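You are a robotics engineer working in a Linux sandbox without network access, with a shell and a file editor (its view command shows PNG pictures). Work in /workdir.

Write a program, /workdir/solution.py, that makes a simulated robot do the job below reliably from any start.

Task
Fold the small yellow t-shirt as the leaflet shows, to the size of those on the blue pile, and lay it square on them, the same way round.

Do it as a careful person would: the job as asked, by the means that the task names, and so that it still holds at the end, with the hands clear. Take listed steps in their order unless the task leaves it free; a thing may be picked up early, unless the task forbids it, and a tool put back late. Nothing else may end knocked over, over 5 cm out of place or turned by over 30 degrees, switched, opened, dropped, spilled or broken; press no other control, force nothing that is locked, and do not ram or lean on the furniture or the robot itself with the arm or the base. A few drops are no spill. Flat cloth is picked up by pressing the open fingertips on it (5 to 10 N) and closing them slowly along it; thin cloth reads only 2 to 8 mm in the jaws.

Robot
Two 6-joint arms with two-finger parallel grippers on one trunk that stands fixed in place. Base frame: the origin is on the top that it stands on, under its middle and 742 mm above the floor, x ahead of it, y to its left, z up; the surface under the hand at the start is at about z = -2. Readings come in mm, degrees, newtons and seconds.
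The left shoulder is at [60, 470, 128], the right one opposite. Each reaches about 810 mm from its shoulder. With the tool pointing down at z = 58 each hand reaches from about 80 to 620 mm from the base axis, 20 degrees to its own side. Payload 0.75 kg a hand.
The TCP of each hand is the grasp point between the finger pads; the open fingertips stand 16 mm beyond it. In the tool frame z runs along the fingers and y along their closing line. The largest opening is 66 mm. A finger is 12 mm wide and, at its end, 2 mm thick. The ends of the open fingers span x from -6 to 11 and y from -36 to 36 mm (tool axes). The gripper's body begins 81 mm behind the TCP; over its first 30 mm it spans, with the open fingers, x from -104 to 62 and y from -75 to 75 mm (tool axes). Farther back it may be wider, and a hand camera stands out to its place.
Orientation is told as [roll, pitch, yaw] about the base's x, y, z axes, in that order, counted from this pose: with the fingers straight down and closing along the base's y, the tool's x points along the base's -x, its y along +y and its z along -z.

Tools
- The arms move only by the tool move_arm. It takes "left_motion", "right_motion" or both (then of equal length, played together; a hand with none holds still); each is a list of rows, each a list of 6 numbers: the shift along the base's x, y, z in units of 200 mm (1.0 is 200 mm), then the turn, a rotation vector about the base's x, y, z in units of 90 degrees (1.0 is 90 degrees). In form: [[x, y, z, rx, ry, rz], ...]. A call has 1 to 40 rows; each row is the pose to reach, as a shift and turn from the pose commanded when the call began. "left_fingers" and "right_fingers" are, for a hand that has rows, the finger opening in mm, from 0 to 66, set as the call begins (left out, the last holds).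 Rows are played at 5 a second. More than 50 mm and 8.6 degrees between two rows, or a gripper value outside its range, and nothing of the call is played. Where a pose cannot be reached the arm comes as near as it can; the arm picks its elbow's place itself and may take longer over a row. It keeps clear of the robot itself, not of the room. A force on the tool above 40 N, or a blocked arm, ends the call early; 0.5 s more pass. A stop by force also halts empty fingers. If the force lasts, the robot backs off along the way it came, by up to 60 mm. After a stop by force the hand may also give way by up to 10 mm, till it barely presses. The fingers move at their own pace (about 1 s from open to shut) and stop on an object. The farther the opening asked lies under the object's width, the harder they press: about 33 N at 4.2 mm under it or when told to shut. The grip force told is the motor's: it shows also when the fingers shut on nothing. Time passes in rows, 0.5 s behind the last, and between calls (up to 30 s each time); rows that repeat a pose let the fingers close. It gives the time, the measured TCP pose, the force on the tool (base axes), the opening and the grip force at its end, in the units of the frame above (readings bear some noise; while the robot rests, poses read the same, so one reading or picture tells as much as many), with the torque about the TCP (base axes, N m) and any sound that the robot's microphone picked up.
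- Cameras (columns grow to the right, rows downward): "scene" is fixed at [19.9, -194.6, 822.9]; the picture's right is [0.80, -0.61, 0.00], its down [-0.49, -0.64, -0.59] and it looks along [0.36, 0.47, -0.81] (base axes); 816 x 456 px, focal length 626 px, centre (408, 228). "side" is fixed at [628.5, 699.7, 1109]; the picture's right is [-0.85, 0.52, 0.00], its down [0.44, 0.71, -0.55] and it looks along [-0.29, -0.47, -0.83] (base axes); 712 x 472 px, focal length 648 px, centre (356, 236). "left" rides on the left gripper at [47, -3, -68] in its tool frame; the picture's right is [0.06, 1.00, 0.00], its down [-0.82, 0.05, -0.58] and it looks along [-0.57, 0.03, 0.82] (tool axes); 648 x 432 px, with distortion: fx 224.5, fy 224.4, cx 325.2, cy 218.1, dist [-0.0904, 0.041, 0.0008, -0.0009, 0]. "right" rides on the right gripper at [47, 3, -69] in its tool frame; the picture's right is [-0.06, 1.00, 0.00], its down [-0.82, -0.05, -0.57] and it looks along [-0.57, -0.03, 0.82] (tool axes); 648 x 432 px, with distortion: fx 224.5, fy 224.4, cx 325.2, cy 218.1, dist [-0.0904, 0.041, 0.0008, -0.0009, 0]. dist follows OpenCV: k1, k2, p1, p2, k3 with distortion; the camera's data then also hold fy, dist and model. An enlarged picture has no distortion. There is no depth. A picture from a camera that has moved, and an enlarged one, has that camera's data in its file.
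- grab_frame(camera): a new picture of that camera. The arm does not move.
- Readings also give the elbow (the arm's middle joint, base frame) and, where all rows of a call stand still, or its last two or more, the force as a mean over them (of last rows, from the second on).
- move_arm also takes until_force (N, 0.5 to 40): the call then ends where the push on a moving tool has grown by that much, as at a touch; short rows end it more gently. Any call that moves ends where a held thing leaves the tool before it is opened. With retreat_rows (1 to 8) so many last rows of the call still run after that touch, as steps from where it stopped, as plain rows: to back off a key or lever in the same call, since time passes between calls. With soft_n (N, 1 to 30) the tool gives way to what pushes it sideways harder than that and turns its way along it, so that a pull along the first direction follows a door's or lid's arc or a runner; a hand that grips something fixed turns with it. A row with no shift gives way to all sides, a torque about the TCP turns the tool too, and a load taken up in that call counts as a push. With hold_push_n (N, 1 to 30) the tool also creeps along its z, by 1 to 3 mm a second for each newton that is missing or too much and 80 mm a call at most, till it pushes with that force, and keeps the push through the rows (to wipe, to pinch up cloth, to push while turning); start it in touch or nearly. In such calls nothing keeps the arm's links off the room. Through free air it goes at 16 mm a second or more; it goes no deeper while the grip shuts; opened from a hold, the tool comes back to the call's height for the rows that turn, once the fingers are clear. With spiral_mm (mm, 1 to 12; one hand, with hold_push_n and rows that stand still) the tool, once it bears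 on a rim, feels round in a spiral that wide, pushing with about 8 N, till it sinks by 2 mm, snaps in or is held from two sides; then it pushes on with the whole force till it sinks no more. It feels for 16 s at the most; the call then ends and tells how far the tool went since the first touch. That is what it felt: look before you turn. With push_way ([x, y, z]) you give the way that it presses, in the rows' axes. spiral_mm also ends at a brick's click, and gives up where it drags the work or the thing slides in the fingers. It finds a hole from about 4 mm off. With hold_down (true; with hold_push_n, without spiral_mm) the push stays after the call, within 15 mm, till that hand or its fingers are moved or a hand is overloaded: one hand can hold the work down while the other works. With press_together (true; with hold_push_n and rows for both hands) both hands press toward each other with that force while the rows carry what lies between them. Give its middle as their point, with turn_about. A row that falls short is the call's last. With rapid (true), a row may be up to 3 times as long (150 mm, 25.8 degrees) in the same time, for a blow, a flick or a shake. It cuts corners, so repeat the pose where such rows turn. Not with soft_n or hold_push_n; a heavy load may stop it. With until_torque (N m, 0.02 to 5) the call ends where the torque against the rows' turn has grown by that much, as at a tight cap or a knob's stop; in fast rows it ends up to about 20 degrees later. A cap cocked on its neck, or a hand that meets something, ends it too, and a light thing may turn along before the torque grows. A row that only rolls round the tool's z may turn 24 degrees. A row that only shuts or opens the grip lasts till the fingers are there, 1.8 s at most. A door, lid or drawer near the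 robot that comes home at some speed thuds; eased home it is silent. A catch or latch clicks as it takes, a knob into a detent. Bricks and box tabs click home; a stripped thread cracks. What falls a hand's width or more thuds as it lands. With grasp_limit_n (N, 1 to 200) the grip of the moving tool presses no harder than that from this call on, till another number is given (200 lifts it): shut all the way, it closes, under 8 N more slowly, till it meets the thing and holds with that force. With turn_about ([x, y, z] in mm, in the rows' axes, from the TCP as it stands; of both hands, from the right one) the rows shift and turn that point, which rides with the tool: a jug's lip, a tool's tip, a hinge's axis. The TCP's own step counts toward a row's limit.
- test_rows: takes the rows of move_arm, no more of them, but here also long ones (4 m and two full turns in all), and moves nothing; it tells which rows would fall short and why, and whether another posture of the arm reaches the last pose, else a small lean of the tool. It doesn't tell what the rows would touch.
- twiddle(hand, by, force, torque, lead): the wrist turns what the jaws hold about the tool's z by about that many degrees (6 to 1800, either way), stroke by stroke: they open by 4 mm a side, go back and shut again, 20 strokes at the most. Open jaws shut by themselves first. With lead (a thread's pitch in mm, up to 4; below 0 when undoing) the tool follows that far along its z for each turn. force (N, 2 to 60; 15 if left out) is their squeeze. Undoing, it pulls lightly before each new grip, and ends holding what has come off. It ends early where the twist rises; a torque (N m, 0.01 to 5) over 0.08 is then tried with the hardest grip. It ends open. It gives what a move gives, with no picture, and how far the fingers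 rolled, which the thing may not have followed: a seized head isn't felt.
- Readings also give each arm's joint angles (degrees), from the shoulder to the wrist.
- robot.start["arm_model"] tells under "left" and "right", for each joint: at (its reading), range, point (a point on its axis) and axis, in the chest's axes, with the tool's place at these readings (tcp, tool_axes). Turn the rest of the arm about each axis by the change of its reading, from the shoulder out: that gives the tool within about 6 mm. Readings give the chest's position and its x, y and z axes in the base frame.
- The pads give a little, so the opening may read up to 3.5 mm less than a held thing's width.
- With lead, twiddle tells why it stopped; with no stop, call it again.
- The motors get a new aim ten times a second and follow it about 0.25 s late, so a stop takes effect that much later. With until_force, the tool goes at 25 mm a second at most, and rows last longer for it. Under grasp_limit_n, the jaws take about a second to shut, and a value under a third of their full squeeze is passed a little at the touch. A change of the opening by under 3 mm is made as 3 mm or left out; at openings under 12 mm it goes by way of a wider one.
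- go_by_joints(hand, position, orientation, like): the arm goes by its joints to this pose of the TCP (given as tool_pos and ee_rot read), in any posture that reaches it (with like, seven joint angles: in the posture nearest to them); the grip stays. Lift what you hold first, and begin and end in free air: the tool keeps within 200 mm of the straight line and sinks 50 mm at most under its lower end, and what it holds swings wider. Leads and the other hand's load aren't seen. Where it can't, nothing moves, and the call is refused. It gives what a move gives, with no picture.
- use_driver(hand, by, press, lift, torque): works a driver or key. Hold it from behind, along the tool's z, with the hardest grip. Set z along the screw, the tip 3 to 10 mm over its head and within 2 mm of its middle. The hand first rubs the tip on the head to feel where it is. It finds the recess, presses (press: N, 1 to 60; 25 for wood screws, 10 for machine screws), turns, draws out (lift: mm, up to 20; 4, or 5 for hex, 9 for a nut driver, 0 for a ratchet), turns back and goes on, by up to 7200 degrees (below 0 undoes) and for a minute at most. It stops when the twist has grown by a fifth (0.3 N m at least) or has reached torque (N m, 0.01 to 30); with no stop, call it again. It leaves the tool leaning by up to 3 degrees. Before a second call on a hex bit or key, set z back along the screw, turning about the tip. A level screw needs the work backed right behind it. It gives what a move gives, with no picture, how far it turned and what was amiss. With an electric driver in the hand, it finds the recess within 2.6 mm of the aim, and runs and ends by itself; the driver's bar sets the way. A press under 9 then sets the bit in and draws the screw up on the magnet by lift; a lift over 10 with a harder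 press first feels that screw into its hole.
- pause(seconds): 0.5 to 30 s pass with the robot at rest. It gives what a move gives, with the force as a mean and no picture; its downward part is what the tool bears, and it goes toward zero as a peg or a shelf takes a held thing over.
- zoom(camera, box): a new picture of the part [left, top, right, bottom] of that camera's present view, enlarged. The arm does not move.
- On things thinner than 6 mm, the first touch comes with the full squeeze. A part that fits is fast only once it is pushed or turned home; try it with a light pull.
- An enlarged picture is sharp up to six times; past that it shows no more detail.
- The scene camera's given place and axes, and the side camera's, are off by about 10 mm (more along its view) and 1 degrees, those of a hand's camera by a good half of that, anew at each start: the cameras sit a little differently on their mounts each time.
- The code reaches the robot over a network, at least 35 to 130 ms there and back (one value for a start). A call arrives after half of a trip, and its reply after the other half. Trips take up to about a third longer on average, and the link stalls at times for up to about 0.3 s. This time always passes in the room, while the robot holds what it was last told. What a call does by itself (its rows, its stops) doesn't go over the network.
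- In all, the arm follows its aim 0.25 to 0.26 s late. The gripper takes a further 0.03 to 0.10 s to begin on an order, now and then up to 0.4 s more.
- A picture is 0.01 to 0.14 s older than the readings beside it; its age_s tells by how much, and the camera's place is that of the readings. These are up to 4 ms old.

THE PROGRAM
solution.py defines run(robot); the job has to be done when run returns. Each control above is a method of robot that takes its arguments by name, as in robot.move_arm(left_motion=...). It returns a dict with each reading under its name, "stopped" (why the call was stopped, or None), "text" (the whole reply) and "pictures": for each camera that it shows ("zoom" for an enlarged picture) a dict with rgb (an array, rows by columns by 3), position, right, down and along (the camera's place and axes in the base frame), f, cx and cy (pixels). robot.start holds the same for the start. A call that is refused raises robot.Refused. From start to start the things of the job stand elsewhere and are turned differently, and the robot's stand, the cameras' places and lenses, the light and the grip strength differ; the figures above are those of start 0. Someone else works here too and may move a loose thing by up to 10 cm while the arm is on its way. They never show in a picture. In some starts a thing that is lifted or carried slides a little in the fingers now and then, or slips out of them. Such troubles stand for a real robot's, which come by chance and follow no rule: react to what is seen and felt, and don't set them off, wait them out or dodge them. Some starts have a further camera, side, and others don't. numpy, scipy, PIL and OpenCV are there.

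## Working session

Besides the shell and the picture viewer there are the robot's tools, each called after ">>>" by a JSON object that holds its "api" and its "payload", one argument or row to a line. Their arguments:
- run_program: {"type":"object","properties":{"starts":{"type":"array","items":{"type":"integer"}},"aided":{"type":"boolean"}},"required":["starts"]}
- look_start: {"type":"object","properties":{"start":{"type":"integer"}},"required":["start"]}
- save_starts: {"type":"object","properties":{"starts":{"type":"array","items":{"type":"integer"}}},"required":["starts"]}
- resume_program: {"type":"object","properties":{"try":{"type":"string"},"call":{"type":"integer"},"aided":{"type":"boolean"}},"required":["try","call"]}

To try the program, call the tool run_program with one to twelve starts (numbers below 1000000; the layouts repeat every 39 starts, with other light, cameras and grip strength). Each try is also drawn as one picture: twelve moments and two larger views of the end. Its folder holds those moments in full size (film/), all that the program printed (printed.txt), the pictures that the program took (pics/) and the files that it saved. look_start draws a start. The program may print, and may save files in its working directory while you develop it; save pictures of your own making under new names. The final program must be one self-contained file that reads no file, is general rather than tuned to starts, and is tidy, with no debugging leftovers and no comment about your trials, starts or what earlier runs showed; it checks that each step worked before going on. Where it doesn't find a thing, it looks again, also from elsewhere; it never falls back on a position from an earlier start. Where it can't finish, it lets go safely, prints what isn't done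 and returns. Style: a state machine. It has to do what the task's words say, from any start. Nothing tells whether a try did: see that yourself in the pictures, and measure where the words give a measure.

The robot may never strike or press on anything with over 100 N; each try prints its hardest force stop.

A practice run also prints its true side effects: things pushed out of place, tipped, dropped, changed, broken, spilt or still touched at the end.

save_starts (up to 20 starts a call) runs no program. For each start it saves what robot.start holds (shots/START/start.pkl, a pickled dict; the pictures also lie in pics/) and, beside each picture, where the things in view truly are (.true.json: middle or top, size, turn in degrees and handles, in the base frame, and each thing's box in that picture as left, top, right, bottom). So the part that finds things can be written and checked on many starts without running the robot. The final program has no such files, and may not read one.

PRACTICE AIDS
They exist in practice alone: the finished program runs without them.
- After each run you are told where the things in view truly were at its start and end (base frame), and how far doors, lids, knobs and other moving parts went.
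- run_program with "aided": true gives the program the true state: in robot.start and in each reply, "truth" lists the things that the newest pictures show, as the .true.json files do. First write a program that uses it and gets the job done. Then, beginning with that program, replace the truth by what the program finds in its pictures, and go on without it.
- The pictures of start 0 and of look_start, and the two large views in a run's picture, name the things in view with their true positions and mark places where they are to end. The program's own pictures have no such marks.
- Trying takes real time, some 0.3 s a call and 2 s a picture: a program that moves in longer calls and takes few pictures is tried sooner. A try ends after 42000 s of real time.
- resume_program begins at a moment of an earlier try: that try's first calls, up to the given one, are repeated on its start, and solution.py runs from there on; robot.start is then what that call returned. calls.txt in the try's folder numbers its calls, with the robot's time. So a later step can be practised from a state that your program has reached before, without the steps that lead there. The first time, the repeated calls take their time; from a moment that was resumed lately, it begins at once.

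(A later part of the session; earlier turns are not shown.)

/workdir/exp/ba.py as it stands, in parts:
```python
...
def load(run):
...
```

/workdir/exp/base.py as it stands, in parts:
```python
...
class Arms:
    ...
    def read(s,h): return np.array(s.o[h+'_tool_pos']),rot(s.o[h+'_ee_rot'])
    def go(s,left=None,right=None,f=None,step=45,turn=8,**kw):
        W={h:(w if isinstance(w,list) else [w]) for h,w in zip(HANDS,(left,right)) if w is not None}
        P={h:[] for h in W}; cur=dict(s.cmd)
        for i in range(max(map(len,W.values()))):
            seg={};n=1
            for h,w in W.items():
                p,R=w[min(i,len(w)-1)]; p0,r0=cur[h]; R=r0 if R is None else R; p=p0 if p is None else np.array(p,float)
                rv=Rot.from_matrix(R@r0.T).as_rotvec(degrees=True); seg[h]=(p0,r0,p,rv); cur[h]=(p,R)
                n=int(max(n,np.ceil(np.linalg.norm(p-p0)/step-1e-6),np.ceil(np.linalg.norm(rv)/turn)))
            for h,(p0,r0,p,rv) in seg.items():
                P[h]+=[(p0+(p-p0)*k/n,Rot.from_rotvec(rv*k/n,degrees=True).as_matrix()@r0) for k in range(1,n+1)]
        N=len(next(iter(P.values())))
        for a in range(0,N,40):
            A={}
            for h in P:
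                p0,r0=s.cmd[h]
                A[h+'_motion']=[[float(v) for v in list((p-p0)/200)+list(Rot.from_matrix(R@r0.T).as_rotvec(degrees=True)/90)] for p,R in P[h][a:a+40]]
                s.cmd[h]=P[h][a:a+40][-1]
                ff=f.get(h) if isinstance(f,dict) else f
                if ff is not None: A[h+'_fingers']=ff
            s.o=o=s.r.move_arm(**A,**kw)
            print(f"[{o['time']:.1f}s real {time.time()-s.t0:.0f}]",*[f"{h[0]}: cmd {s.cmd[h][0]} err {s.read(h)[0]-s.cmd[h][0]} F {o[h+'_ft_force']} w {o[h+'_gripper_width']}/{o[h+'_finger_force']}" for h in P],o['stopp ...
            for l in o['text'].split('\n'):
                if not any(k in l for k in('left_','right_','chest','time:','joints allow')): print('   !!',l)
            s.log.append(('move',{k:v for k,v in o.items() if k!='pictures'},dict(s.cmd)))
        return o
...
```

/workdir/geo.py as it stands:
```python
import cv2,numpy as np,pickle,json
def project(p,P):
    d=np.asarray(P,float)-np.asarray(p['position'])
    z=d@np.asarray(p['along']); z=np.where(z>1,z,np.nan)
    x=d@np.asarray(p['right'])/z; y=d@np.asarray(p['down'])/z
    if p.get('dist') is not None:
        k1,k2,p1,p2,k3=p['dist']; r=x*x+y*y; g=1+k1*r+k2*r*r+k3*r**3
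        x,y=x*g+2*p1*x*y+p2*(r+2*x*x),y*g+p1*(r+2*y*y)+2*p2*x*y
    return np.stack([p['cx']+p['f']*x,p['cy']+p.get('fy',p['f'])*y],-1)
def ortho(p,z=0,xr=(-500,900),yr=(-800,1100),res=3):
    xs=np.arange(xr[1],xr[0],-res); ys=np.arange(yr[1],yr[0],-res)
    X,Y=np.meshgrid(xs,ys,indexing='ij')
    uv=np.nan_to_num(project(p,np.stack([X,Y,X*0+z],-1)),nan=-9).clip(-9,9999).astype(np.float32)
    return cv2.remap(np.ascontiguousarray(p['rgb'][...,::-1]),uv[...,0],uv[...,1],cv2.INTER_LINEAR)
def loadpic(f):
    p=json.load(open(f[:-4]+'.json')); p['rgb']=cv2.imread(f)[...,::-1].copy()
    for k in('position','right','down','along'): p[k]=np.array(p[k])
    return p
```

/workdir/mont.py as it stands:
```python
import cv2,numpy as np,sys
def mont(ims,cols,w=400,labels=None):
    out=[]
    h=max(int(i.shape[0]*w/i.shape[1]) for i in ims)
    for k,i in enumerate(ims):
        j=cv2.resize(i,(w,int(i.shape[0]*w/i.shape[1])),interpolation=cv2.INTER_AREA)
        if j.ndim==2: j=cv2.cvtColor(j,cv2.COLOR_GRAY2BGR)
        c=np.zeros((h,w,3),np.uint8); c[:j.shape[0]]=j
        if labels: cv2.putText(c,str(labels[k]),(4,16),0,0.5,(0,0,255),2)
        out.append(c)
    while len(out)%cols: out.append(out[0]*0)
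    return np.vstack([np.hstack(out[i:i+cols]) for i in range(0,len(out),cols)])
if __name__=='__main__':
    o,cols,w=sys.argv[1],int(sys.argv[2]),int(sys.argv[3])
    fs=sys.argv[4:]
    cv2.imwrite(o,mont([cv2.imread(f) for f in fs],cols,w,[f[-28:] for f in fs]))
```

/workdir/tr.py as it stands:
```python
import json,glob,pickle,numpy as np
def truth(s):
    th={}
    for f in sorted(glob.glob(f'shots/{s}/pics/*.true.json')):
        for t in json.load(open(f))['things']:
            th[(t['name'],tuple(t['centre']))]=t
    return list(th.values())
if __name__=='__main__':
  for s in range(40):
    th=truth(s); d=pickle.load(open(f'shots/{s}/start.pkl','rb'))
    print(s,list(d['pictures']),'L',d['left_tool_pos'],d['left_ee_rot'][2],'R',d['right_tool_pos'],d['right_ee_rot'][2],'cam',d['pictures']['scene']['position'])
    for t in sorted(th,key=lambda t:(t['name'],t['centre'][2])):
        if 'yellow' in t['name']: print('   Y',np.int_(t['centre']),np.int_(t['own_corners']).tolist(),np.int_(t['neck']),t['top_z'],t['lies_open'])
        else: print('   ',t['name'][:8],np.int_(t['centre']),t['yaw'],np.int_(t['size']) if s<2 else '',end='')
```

View /workdir/v/a.jpg

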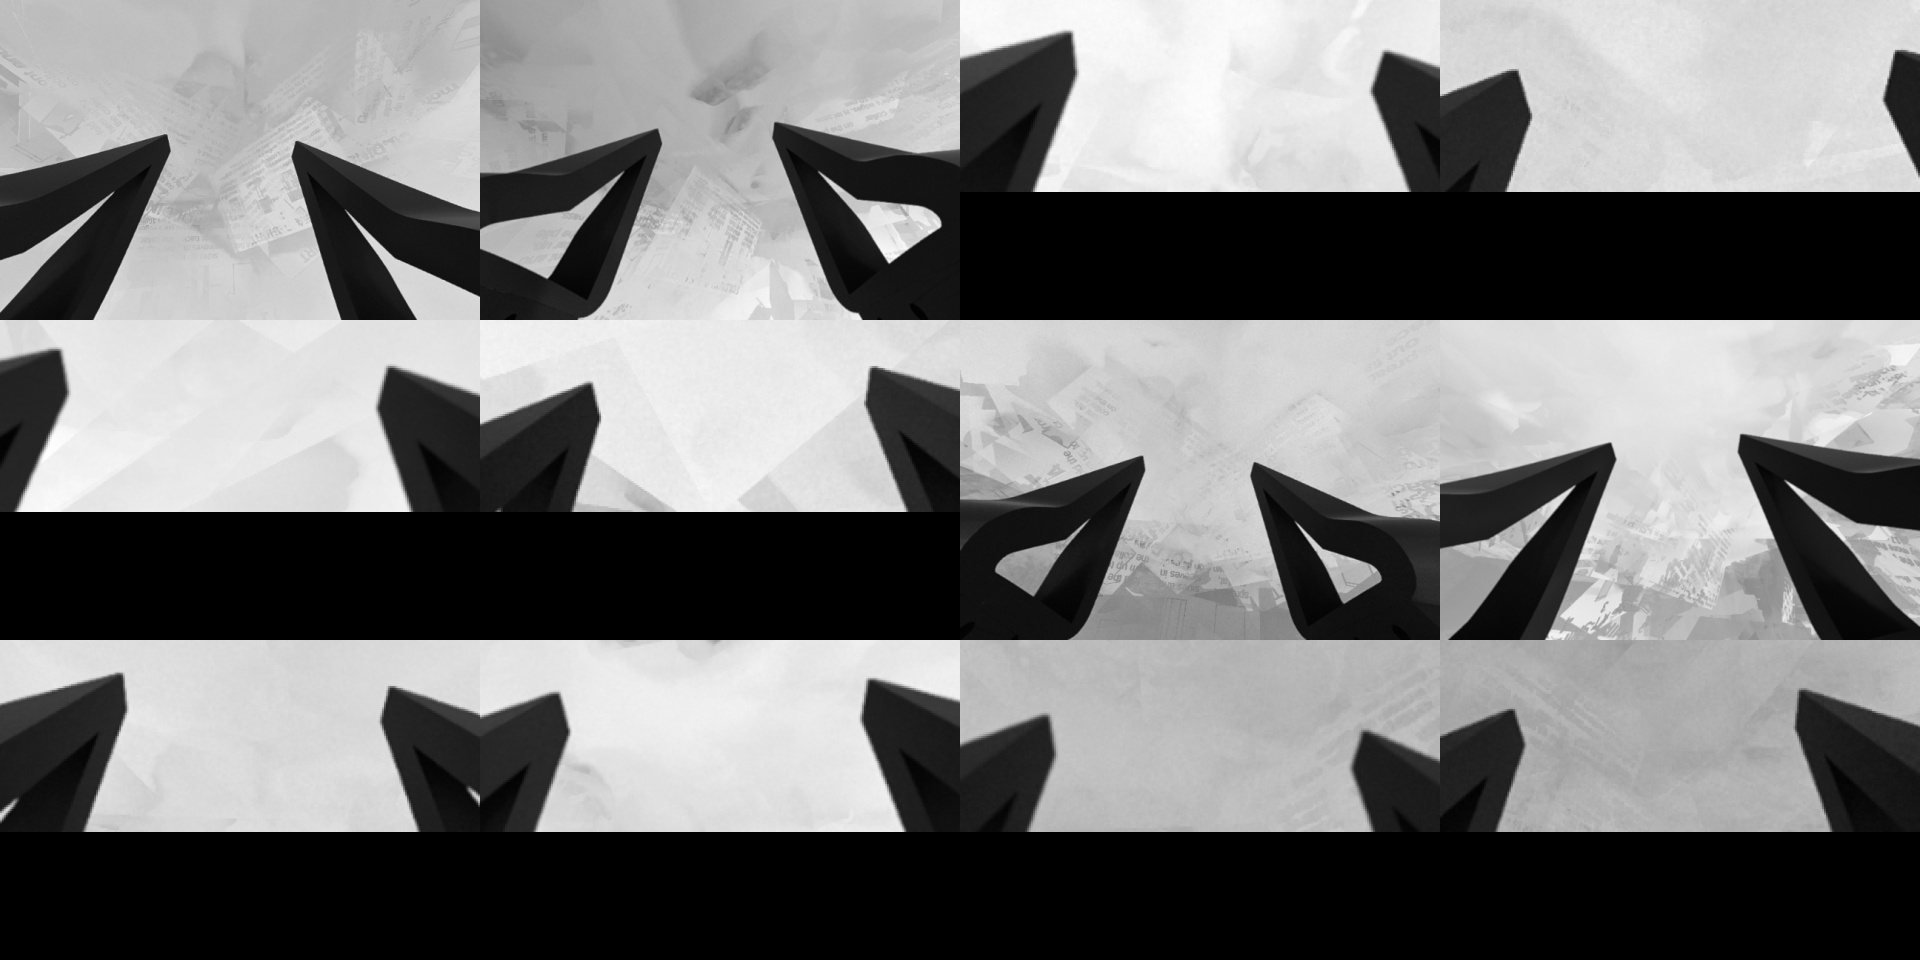

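View /workdir/v/b.jpg

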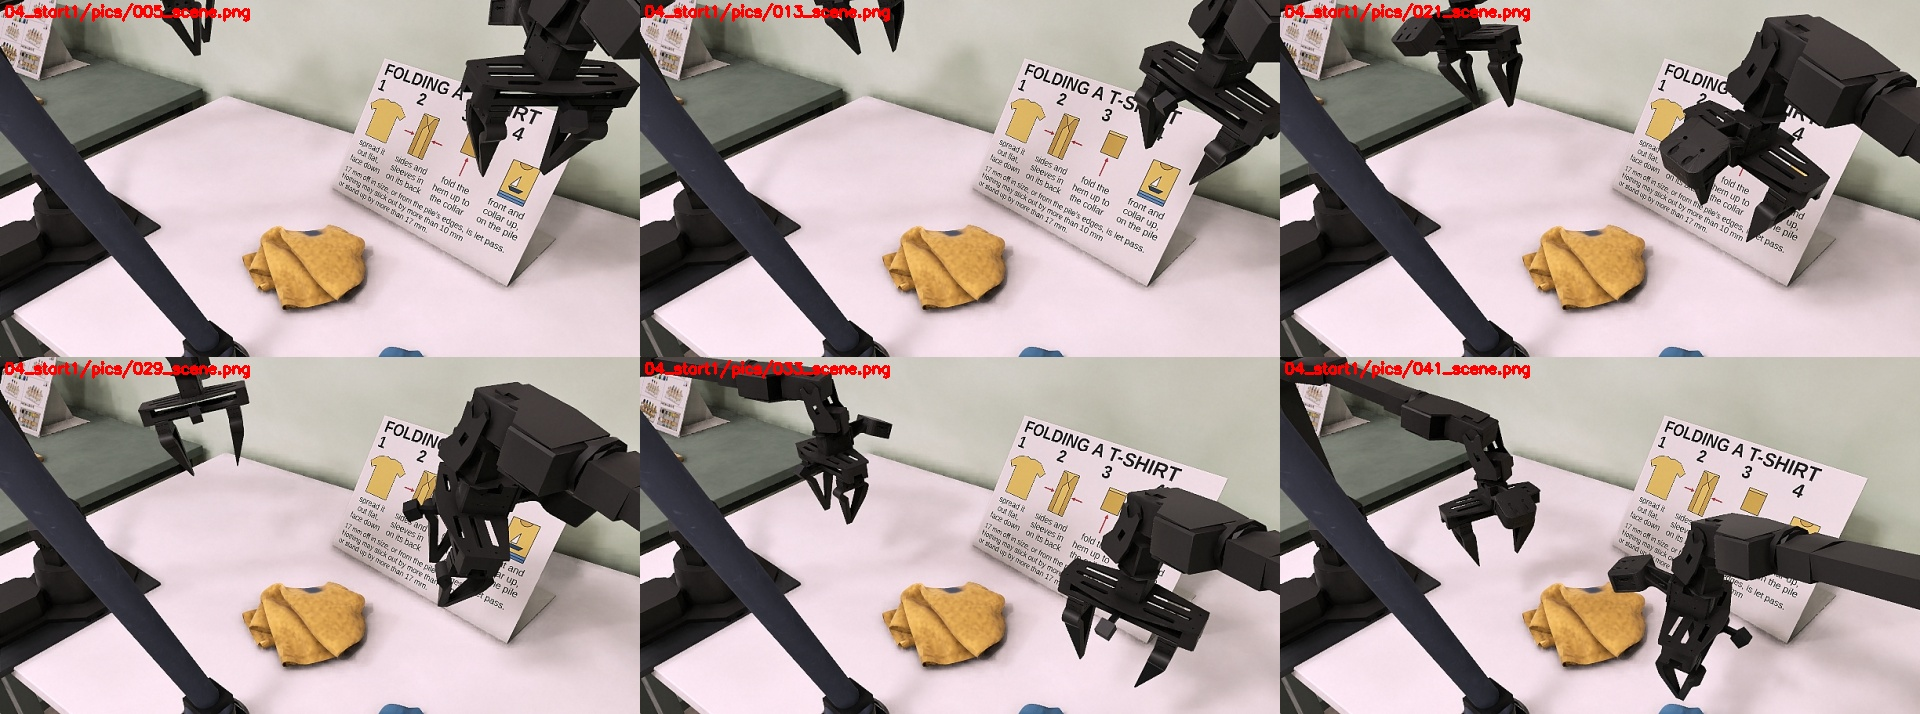

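```bash
cd /workdir; cat > src/10_head.py <<'E'
"""Folds the yellow t-shirt as the leaflet shows and lays it on the blue pile.

Lengths are in mm and in the base frame, angles in radians unless a name says otherwise.
A pose is a pair (point between the fingertips, tool axes as columns).
"""
import itertools

import cv2
import numpy as np
from scipy import ndimage
from scipy.optimize import least_squares
from scipy.spatial import cKDTree
from scipy.spatial.transform import Rotation

HANDS = ("left", "right")
OTHER = {"left": "right", "right": "left"}
SIDE = {"left": 1.0, "right": -1.0}
UP = np.array([0.0, 0.0, 1.0])
DEG = np.pi / 180


# ---------------------------------------------------------------- small geometry

def norm(v):
    return np.linalg.norm(v, axis=-1)


def unit(v):
    v = np.asarray(v, float)
    return v / (norm(v)[..., None] + 1e-12)


def heading(angle):
    return np.array([np.cos(angle), np.sin(angle)])


def bearing(v):
    return np.arctan2(v[1], v[0])


def normal(v):
    return np.array([-v[1], v[0]])


def wrap(angle):
    return (angle + np.pi) % (2 * np.pi) - np.pi


def at_height(xy, z):
    xy = np.asarray(xy, float)[..., :2]
    return np.concatenate([xy, np.broadcast_to(z, xy.shape[:-1])[..., None]], -1)


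def turn(vector):
    return Rotation.from_rotvec(vector).as_matrix()


def turn_between(first, second):
    return Rotation.from_matrix(second @ first.T).as_rotvec()

E
cat > src/20_kin.py <<'E'

# ---------------------------------------------------------------- the arms' geometry

SHOULDER = {hand: np.array([60.0, 470.0 * SIDE[hand], 128.0]) for hand in HANDS}
UPPER_ARM, FOREARM, WRIST_TO_TIP, TCP_TO_TIP = 305.9, 300.0, 216.0, 16.0
JOINT_LOW = np.array([-170, -88, 14, -165, 8, -168]) * DEG
JOINT_HIGH = np.array([170, 79, 162, 165, 123, 168]) * DEG
FINGERS_DOWN = np.diag([-1.0, 1.0, -1.0])
OPEN = 66.0


def tool_axes(yaw, lean=(0.0, 0.0)):
    """Fingers down at this yaw, then leaned by |lean| to point along the level vector lean."""
    return turn([lean[1], -lean[0], 0.0]) @ turn(yaw * UP) @ FINGERS_DOWN


def forward(hand, q):
    """Pose for the joint angles q (one set or many): swivel, shoulder, elbow, roll, pitch, roll."""
    q = np.asarray(q)
    upper = Rotation.from_euler("ZY", q[..., :2])
    fore = Rotation.from_euler("ZY", np.stack([q[..., 0], q[..., 1] + q[..., 2]], -1))
    axes = (fore * Rotation.from_euler("ZYZ", q[..., 3:])).as_matrix()
    wrist = SHOULDER[hand] + upper.apply(UPPER_ARM * UP) + fore.apply(FOREARM * UP)
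    return wrist + WRIST_TO_TIP * axes[..., 2], axes


def inverse(hand, point, axes):
    """Joint angles (elbow up) for one pose or many; out of reach the elbow comes out straight."""
    w = point - WRIST_TO_TIP * axes[..., 2] - SHOULDER[hand]
    swivel = np.arctan2(w[..., 1], w[..., 0])
    bend = (norm(w) ** 2 - UPPER_ARM ** 2 - FOREARM ** 2) / (2 * UPPER_ARM * FOREARM)
    elbow = np.arccos(np.clip(bend, -1, 1))
    shoulder = (np.arctan2(norm(w[..., :2]), w[..., 2])
                - np.arctan2(FOREARM * np.sin(elbow), UPPER_ARM + FOREARM * np.cos(elbow)))
    fore = Rotation.from_euler("ZY", np.stack([swivel, shoulder + elbow], -1)).as_matrix()
    m = np.swapaxes(fore, -1, -2) @ axes
    return np.stack([swivel, shoulder, elbow, np.arctan2(m[..., 1, 2], m[..., 0, 2]),
                     np.arccos(np.clip(m[..., 2, 2], -1, 1)),
                     np.arctan2(m[..., 2, 1], -m[..., 2, 0])], -1)


def read_pose(reply, hand):
    axes = Rotation.from_euler("xyz", reply[hand + "_ee_rot"], degrees=True).as_matrix() @ FINGERS_DOWN
    return np.array(reply[hand + "_tool_pos"]) + TCP_TO_TIP * axes[:, 2], axes

E
cat > src/30_view.py <<'E'

# ---------------------------------------------------------------- pictures

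class Grid:
    """A map of the table seen from above: rows run along x, columns along y."""

    def __init__(self, low, high, cell):
        self.low, self.cell = np.array(low, float), cell
        self.xy = np.stack(np.meshgrid(*(np.arange(a, b, cell) for a, b in zip(low, high)),
                                       indexing="ij"), -1)
        self.shape = self.xy.shape[:2]

    def pixel(self, xy):
        return ((np.asarray(xy)[..., :2] - self.low) / self.cell)[..., ::-1]

    def place(self, pixel):
        return self.low + self.cell * np.asarray(pixel)[..., ::-1]

    def sample(self, image, xy):
        index = np.moveaxis(np.atleast_2d(self.pixel(xy))[..., ::-1], -1, 0)
        values = ndimage.map_coordinates(image, index, order=1, mode="nearest", output=float)
        return values.reshape(np.shape(xy)[:-1])

    def fill(self, polygon):
        image = np.zeros(self.shape, np.uint8)
        cv2.fillPoly(image, [np.int32(np.round(self.pixel(polygon) * 16))], 1, shift=4)
        return image > 0


def disc(radius):
    return cv2.getStructuringElement(cv2.MORPH_ELLIPSE, (2 * radius + 1,) * 2)


def grown(mask, radius):
    change = cv2.dilate if radius > 0 else cv2.erode
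    return change(mask.astype(np.uint8), disc(abs(radius))) > 0


def largest_part(mask):
    labels, count = ndimage.label(mask)
    if count == 0:
        return mask
    return labels == 1 + np.argmax(np.bincount(labels.ravel())[1:])


class View:
    """A hand camera's picture with the camera's place."""

    def __init__(self, hand, picture, reply):
        self.hand, self.rgb = hand, np.ascontiguousarray(picture["rgb"])
        self.matrix = np.array([[picture["f"], 0, picture["cx"]],
                                [0, picture.get("fy", picture["f"]), picture["cy"]], [0, 0, 1.0]])
        self.dist = np.array(picture.get("dist", np.zeros(5)), float)
        self.position = np.array(picture["position"], float)
        self.axes = np.column_stack([picture[name] for name in ("right", "down", "along")])
        self.opening = reply[hand + "_gripper_width"]
        point, axes = read_pose(reply, hand)
        self.joints = inverse(hand, point, axes)
        self.mount = (axes.T @ (self.position - point), axes.T @ self.axes)
        self.clear = np.ones(self.rgb.shape[:2], bool)

    def correct(self, errors):
        """Moves the camera to its true place, given the joints' offsets and the mount's errors."""
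        point, axes = forward(self.hand, self.joints + errors[:6])
        self.position = point + axes @ (self.mount[0] + errors[9:])
        self.axes = axes @ turn(errors[6:9]) @ self.mount[1]

    def project(self, points):
        local = (points - self.position) @ self.axes
        depth = np.maximum(local[..., 2], 1e-3)
        x, y = np.clip(local[..., 0] / depth, -9, 9), np.clip(local[..., 1] / depth, -9, 9)
        k1, k2, p1, p2, k3 = self.dist
        r = x * x + y * y
        gain = 1 + r * (k1 + r * (k2 + r * k3))
        bent = np.stack([x * gain + 2 * p1 * x * y + p2 * (r + 2 * x * x),
                         y * gain + 2 * p2 * x * y + p1 * (r + 2 * y * y)], -1)
        return np.clip(bent * np.diag(self.matrix)[:2] + self.matrix[:2, 2] - 0.5, -9999, 9999)

    def local_rays(self, pixels):
        pixels = np.float64(pixels).reshape(-1, 1, 2) + 0.5
        flat = cv2.undistortPointsIter(pixels, self.matrix, self.dist, None, None, (3, 30, 1e-9))
        return unit(at_height(flat.reshape(-1, 2), 1.0))

    def on_level(self, pixels, z):
        rays = self.local_rays(pixels) @ self.axes.T
        return (self.position + rays * ((z - self.position[2]) / rays[:, 2])[:, None])[:, :2]

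    def from_above(self, grid, z, *images):
        """The images of this view, laid on the level z of the grid."""
        pixels = np.float32(self.project(at_height(grid.xy, z)))
        return [cv2.remap(np.float32(image) if image.dtype == bool else image, pixels, None,
                          cv2.INTER_LINEAR) for image in images]

E
cat > src/40_calib.py <<'E'

# ---------------------------------------------------------------- calibration

ERROR_SPREAD = np.r_[np.array([1.5, 0.7, 0.8, 4, 2, 3, 0.5, 0.5, 0.5]) * DEG, 5, 5, 8]
FINGER_CORNERS = np.array([[6.0, -33.0, 0.0], [6.0, 33.0, 0.0]])


def finger_mask(views):
    """The fingers are what stays dark in all pictures of one hand."""
    bright = np.sort([view.rgb.max(2) for view in views], 0)[-2]
    dark = bright < 0.58 * np.median(bright[:150])
    dark[:120] = False
    return grown(grown(dark, -1), 1)


def finger_corners(mask, view):
    """Pixels of the fingertips' near inner corners."""
    point, axes = view.mount
    middle = -point @ axes
    split = view.matrix[0, 2] + view.matrix[0, 0] * middle[0] / middle[2]
    rows, columns = np.nonzero(mask)
    corners = []
    for sign in (-1, 1):
        score = np.where(sign * (columns - split) > 0, rows + 0.6 * sign * columns, np.inf)
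        best = score < score.min() + 0.7
        corners.append([columns[best].mean() - 0.8 * sign, rows[best].mean() - 0.8])
    return np.array(corners)


def features(view):
    """Keypoints' rays and descriptors, from the plain picture and from its view from above."""
    sift = cv2.SIFT_create(1200, contrastThreshold=0.008)
    grid = Grid((-150, -500), (520, 500), 1.5)
    grey = cv2.cvtColor(view.rgb, cv2.COLOR_RGB2GRAY)
    clear = grown(view.clear, -8)
    flat, flat_clear = view.from_above(grid, 25.0, grey, clear)
    found = []
    for image, mask in ((grey, clear), (flat, grown(flat_clear > 0.99, -4))):
        points, descriptors = sift.detectAndCompute(image, mask.astype(np.uint8))
        if len(points) < 2:
            found.append(None)
            continue
        pixels = np.array([point.pt for point in points]) - 0.25
        if image is flat:
            pixels = view.project(at_height(grid.place(pixels), 25.0))
        found.append((view.local_rays(pixels), descriptors))
    return found


def match_views(views):
    """Arrays (first view, second view, ray in the first, ray in the second) of like keypoints."""
    found = [features(view) for view in views]
    matcher, matches = cv2.BFMatcher(), []
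    for i, j in itertools.combinations(range(len(views)), 2):
        if norm(views[i].position - views[j].position) < 40:
            continue
        for one, two in zip(found[i], found[j]):
            if one is None or two is None:
                continue
            pairs = [(a.queryIdx, a.trainIdx) for a, b in matcher.knnMatch(one[1], two[1], 2)
                     if a.distance < 0.72 * b.distance]
            if len(pairs) < 5:
                continue
            first, second = np.transpose(pairs)
            a, b = one[0][first], two[0][second]
            miss, _, depth = meet(views[i].position, a @ views[i].axes.T,
                                  views[j].position, b @ views[j].axes.T)
            good = np.flatnonzero((abs(miss) < 0.15) & (depth > 80) & (depth < 2500))
            matches += [(i, j, a[k], b[k]) for k in good[::1 + len(good) // 40]]
    return [np.array(column) for column in zip(*matches)]


def meet(origin_a, a, origin_b, b):
    """For pairs of rays: the angle by which they miss, where they meet, and how far off that is."""
    across, base = np.cross(a, b), origin_b - origin_a
    off_a, off_b = np.cross(base, a), np.cross(base, b)
    size = (across ** 2).sum(-1) + 1e-9
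    far_a, far_b = (off_b * across).sum(-1) / size, (off_a * across).sum(-1) / size
    miss = (base * across).sum(-1) / np.sqrt((off_a ** 2 + off_b ** 2).sum(-1))
    point = (origin_a + far_a[:, None] * a + origin_b + far_b[:, None] * b) / 2
    return miss, point, np.minimum(far_a, far_b)


def calibrate(views, fingers):
    """Finds the joints' offsets and the cameras' mounts that make all pictures agree.

    Returns the errors for each hand, and the points in space that the pictures agree on.
    """
    matches = match_views(views)
    if not matches:
        return None, np.zeros((0, 3))
    first, second, ray_a, ray_b = matches
    own = {hand: [k for k, view in enumerate(views) if view.hand == hand] for hand in HANDS}
    joints = np.array([view.joints for view in views])
    mount_point, mount_axes = (np.array([view.mount[k] for view in views]) for k in (0, 1))
    sample = {hand: views[own[hand][-1]] for hand in HANDS}
    tip_rays = {hand: view.local_rays(finger_corners(fingers[hand], view))
                for hand, view in sample.items()}

    def evaluate(x):
        position, axes, tips = np.zeros((len(views), 3)), np.zeros((len(views), 3, 3)), []
        for hand, errors in zip(HANDS, x.reshape(2, -1) * ERROR_SPREAD):
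            k, twist = own[hand], turn(errors[6:9])
            point, tool = forward(hand, joints[k] + errors[:6])
            position[k] = point + np.einsum("nij,nj->ni", tool, mount_point[k] + errors[9:])
            axes[k] = tool @ twist @ mount_axes[k]
            seen = unit(FINGER_CORNERS - sample[hand].mount[0] - errors[9:])
            tips.append(seen @ twist @ sample[hand].mount[1] - tip_rays[hand])
        a, b = np.einsum("nij,nj->ni", axes[first], ray_a), np.einsum("nij,nj->ni", axes[second], ray_b)
        miss, points, _ = meet(position[first], a, position[second], b)
        return miss, np.ravel(tips), points, norm(a - b)

    def residuals(x, scale):
        miss, tips = evaluate(x)[:2]
        return np.r_[0.5 * np.sign(miss) * np.sqrt(np.log1p((miss / scale) ** 2)), tips / 0.003, x]

    x = np.zeros(2 * len(ERROR_SPREAD))
    for scale in (0.04, 0.012, 0.005, 0.0025):
        x = least_squares(residuals, x, args=(scale,), max_nfev=20).x
    miss, _, points, spread = evaluate(x)
    errors = dict(zip(HANDS, x.reshape(2, -1) * ERROR_SPREAD))
    return errors, points[(abs(miss) < 0.003) & (spread > 0.15)]

E
cat > dev.py <<'E'
import glob,pickle,json,sys,time
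for _f in sorted(glob.glob('/workdir/src/[0-9]*.py')): exec(compile(open(_f).read(),_f,'exec'))
from geo import loadpic
from mont import mont
np.set_printoptions(precision=1,suppress=True,linewidth=220)
def oldviews(run):
    L=pickle.load(open(run+'/log.pkl','rb')); fs=sorted(f for f in glob.glob(run+'/pics/*.png') if '/000' not in f); V=[];k=0
    for l in L:
        if l[0]=='move': o=l[1]
        elif l[0]=='pic':
            k+=1
            if l[1] in HANDS: V.append(View(l[1],loadpic(fs[k-1]),o))
    return V
E
cat > exp/c1.py <<'E'
import sys; sys.path.insert(0,'/workdir')
from dev import *
from tr import truth
for s in (0,1,2,5,6,8,13):
    V=oldviews(f'runs/004_start{s}')
    if s==0: V=V[:16]
    F={h:finger_mask([v for v in V if v.hand==h]) for h in HANDS}
    for v in V: v.clear=~grown(F[v.hand],3)
    out=[]
    for sub in (range(11),(0,2,4,6,8),(1,3,5,7,9)):
        t=time.time(); e,pts=calibrate([v for k,v in enumerate(V) if k//2 in sub],F)
        D=[]
        for h in HANDS:
            for p in([200,200,0],[250,-50,0]):
                p=np.array(p)*[1,SIDE[h],1]; q=inverse(h,p,tool_axes(-SIDE[h])); D.append(forward(h,q+e[h][:6])[0]-p)
        top=max([t for t in truth(s) if 'blue' in t['name']],key=lambda t:t['centre'][2]); z=pts[norm(pts[:,:2]-top['centre'][:2])<70,2]
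        print(s,round(time.time()-t),len(pts),np.ravel(D),'pile',len(z),np.round(np.median(z)-top['foot_top_z'][1],1))
        if len(sub)>5: print('     ',[e[h]/np.r_[[DEG]*9,1,1,1] for h in HANDS])
E
python3 exp/c1.py 2>/dev/null
```

```text
0 3 2093 [ 5.3  0.2 -1.6  1.4 -1.  -3.3  0.4 -3.9  2.4 -0.1 -5.2  3. ] pile 410 -2.2
      [array([-2.2,  0.6, -0.2,  6. , -0.2,  0.1, -0. ,  1.1, -0.1, -2.4,  6.3,  5.9]), array([ 0.4,  0.1, -0.7, -1.5,  2.2,  4.2,  0.2,  0.5,  0.3, -3.2,  3.4, -4.4])]
0 1 487 [ 2.7  1.5 -0.  -2.6 -0.5 -0.1 -0.7 -4.9  2.  -1.  -5.6  2.8] pile 114 -2.3
0 1 577 [ 5.5 -0.5 -2.9  0.7 -1.8 -5.8  2.8 -7.3  2.7  5.8 -7.8  4.8] pile 77 -7.8
1 5 3071 [ 1.5 -4.4 -0.6  0.8 -5.6 -0.4  1.4  3.7  0.7  1.7  3.   0.8] pile 98 -5.7
      [array([-0.1, -0.1,  0.4, -0.1, -1.9, -1.5, -0.2,  0. ,  0. , -3.3, -5.2, -0.2]), array([-0.5,  0.1, -0.2,  1.1, -0.6,  4.8,  0.7,  0.5,  0.2, -6.7, -3.2, 18.1])]
1 2 525 [ 1.3 -4.7 -0.8  0.6 -6.4 -0.5  2.3  2.4  0.8  3.7  1.6  1.2] pile 16 -1.1
1 2 596 [ 1.9 -4.3  0.5  1.7 -5.7  1.8  0.9 -0.6  2.1  3.6  0.6  5.5] pile 19 -3.4
2 5 3250 [ 3.1 -8.  -0.8 -1.6 -8.5 -2.3  0.  -4.6 -0.6  3.7 -3.6  0.5] pile 630 -7.5
      [array([-1.3,  0.5, -0.5,  2.3, -1.6, -4.7, -0.3,  0.3,  0.4, -4.7,  4.7,  2.6]), array([-0.7, -0.5,  0.8,  0.6, -0.3, -1.3,  0.7,  0.4,  0.3,  4.5, -1.1, -8.7])]
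2 2 696 [ 2.1 -7.1 -0.9 -2.7 -8.3 -2.   0.9 -2.5 -1.7  3.8 -2.1 -2.2] pile 121 -2.0
2 2 575 [ 3.2 -1.5 -3.   2.6 -3.9 -4.2  0.9 -7.2 -2.1  7.1 -5.7 -1.3] pile 102 -11.9
5 5 1920 [-2.1 -6.  -0.5 -3.  -5.9 -0.7 -0.7 -5.8  1.   3.2 -7.3  1.6] pile 22 -4.3
      [array([ 0.6,  0.1,  0.1, -2.9, -1.3, -0.3, -0.1,  0.3, -0.2,  6.5,  1.7, -5.7]), array([-1.1, -0.1, -0.1,  1.2,  1.7,  1.7,  0.1,  0.3,  0.3, -9.8,  2.7,  4. ])]
5 2 293 [-4.8 -4.6 -3.2 -6.8 -5.8 -4.8 -2.8 -9.4 -3.2  2.1 -9.3 -4.6] pile 2 -11.5
5 2 401 [ 0.6 -4.4 -1.4  2.1 -3.9 -2.4  1.6 -7.6  0.2  8.  -9.6  0.2] pile 0 nan
6 4 3083 [-1.3 -0.1  0.7  0.9 -0.4  2.3  1.3  1.8  0.4  0.6  3.8  1.9] pile 699 -6.3
      [array([  0.9,  -0.5,   0.6,  -2.2,  -0.6,  -0.5,   0.1,   0.4,   0.4,   2.5,  -2.4, -15.4]), array([ 0.5, -0.5,  0.7, -1.1, -1.6, -2.9, -0. ,  0.3, -0.4, -1.9,  1.4,  0.7])]
6 2 554 [-1.  -1.7  0.1  0.4 -1.5  0.5  1.9  0.9 -0.3  2.1  2.7  0.7] pile 156 -6.0
6 2 474 [-0.3  2.7 -0.5  4.5  1.8  1.1  3.   0.8 -0.3  3.8  2.3  0.4] pile 70 -5.9
8 5 2350 [ 0.3  3.9  1.5  4.9  3.8  3.8 -4.9 13.7  5.6 -4.  12.3 10.8] pile 220 -1.9
      [array([ 1.2, -0.7,  0.6, -1.5,  0.1,  2.9, -0.7,  0.6,  0. ,  3. , -1.4,  3.7]), array([-2.9, -1. ,  0.4, 10. , -2.2, -1.7, -0.4, -0.2,  0.3,  4. ,  5.4, -5.5])]
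8 2 419 [ 0.2  4.3  1.   4.8  4.2  3.  -5.1 14.6  4.8 -4.9 12.9  9. ] pile 49 -3.5
8 2 406 [ 3.3  7.9 -1.9 12.2  8.  -1.7 -1.9 12.2  3.4  1.6 10.2  6.8] pile 18 -8.8
13 4 2243 [-5.6  7.5 -0.4 -0.7  8.3  0.1 -0.9 -3.2 -0.6 -2.3 -2.7 -1.1] pile 357 -7.3
      [array([ 1.5, -0.3,  0.5, -3.3,  1.6,  2.3, -0.2,  0.3, -0.1,  5.1,  0.3, -2.9]), array([ 0.8,  0.1, -0. , -1.7,  0.9, -1. ,  0.1,  0.6, -0.2, -4.5,  5.7,  3.3])]
13 2 358 [-5.8  6.9 -1.2 -1.3  8.  -1.5 -1.9 -4.4 -2.1 -3.1 -3.3 -3.3] pile 84 -8.4
13 2 401 [-4.7  8.4  1.1  1.5  8.7  3.5  0.9 -5.4  0.1  2.2 -4.9  0.6] pile 56 -5.3
```

```bash
cd /workdir; cat > exp/k1.py <<'E'
import sys; sys.path.insert(0,'/workdir')
from dev import *
np.set_printoptions(precision=2)
def jac(h,q):
    p,R=forward(h,q); P,Rs=forward(h,q+1e-5*np.eye(6))
    return np.vstack([(P-p).T/1e-2,Rotation.from_matrix(Rs@R.T).as_rotvec().T/1e-5])
for s in (2,8):
  L=pickle.load(open(f'runs/004_start{s}/log.pkl','rb'))
  for h in HANDS:
    T=[];D=[]
    for l in L:
        if l[0]!='move': continue
        o=l[1]; q=inverse(h,*read_pose(o,h)); p,R=l[2][h]; qc=inverse(h,p+16*R[:,2],R)
        T.append(jac(h,q).T@np.r_[o[h+'_ft_force'],o[h+'_wrist_torque']]); D.append((q-qc)/DEG)
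    T=np.array(T);D=np.array(D); k=[np.polyfit(T[:,j],D[:,j],1) for j in range(6)]
    print(s,h,'deg/Nm',np.array(k)[:,0],'std',D.std(0),'res',np.array([(D[:,j]-np.polyval(k[j],T[:,j])).std() for j in range(6)]))
E
python3 exp/k1.py
```

```text
2 left deg/Nm [-0.59 -0.53  0.85 -0.79 -0.66  8.68] std [0.87 0.85 0.98 0.65 0.78 0.63] res [0.86 0.82 0.59 0.65 0.7  0.59]
2 right deg/Nm [ 0.27 -0.76  0.72  0.26 -0.34 -8.63] std [0.5  0.9  0.81 0.58 0.82 0.56] res [0.5  0.86 0.52 0.58 0.81 0.54]
8 left deg/Nm [ 0.8  -0.46  0.68 -2.68 -0.58 -2.12] std [0.43 0.83 0.72 0.54 0.68 0.41] res [0.41 0.82 0.34 0.49 0.6  0.4 ]
8 right deg/Nm [-1.69 -0.8   0.75  7.11 -1.23 -3.6 ] std [0.63 0.85 0.79 0.74 0.74 0.5 ] res [0.58 0.8  0.46 0.55 0.57 0.49]
```

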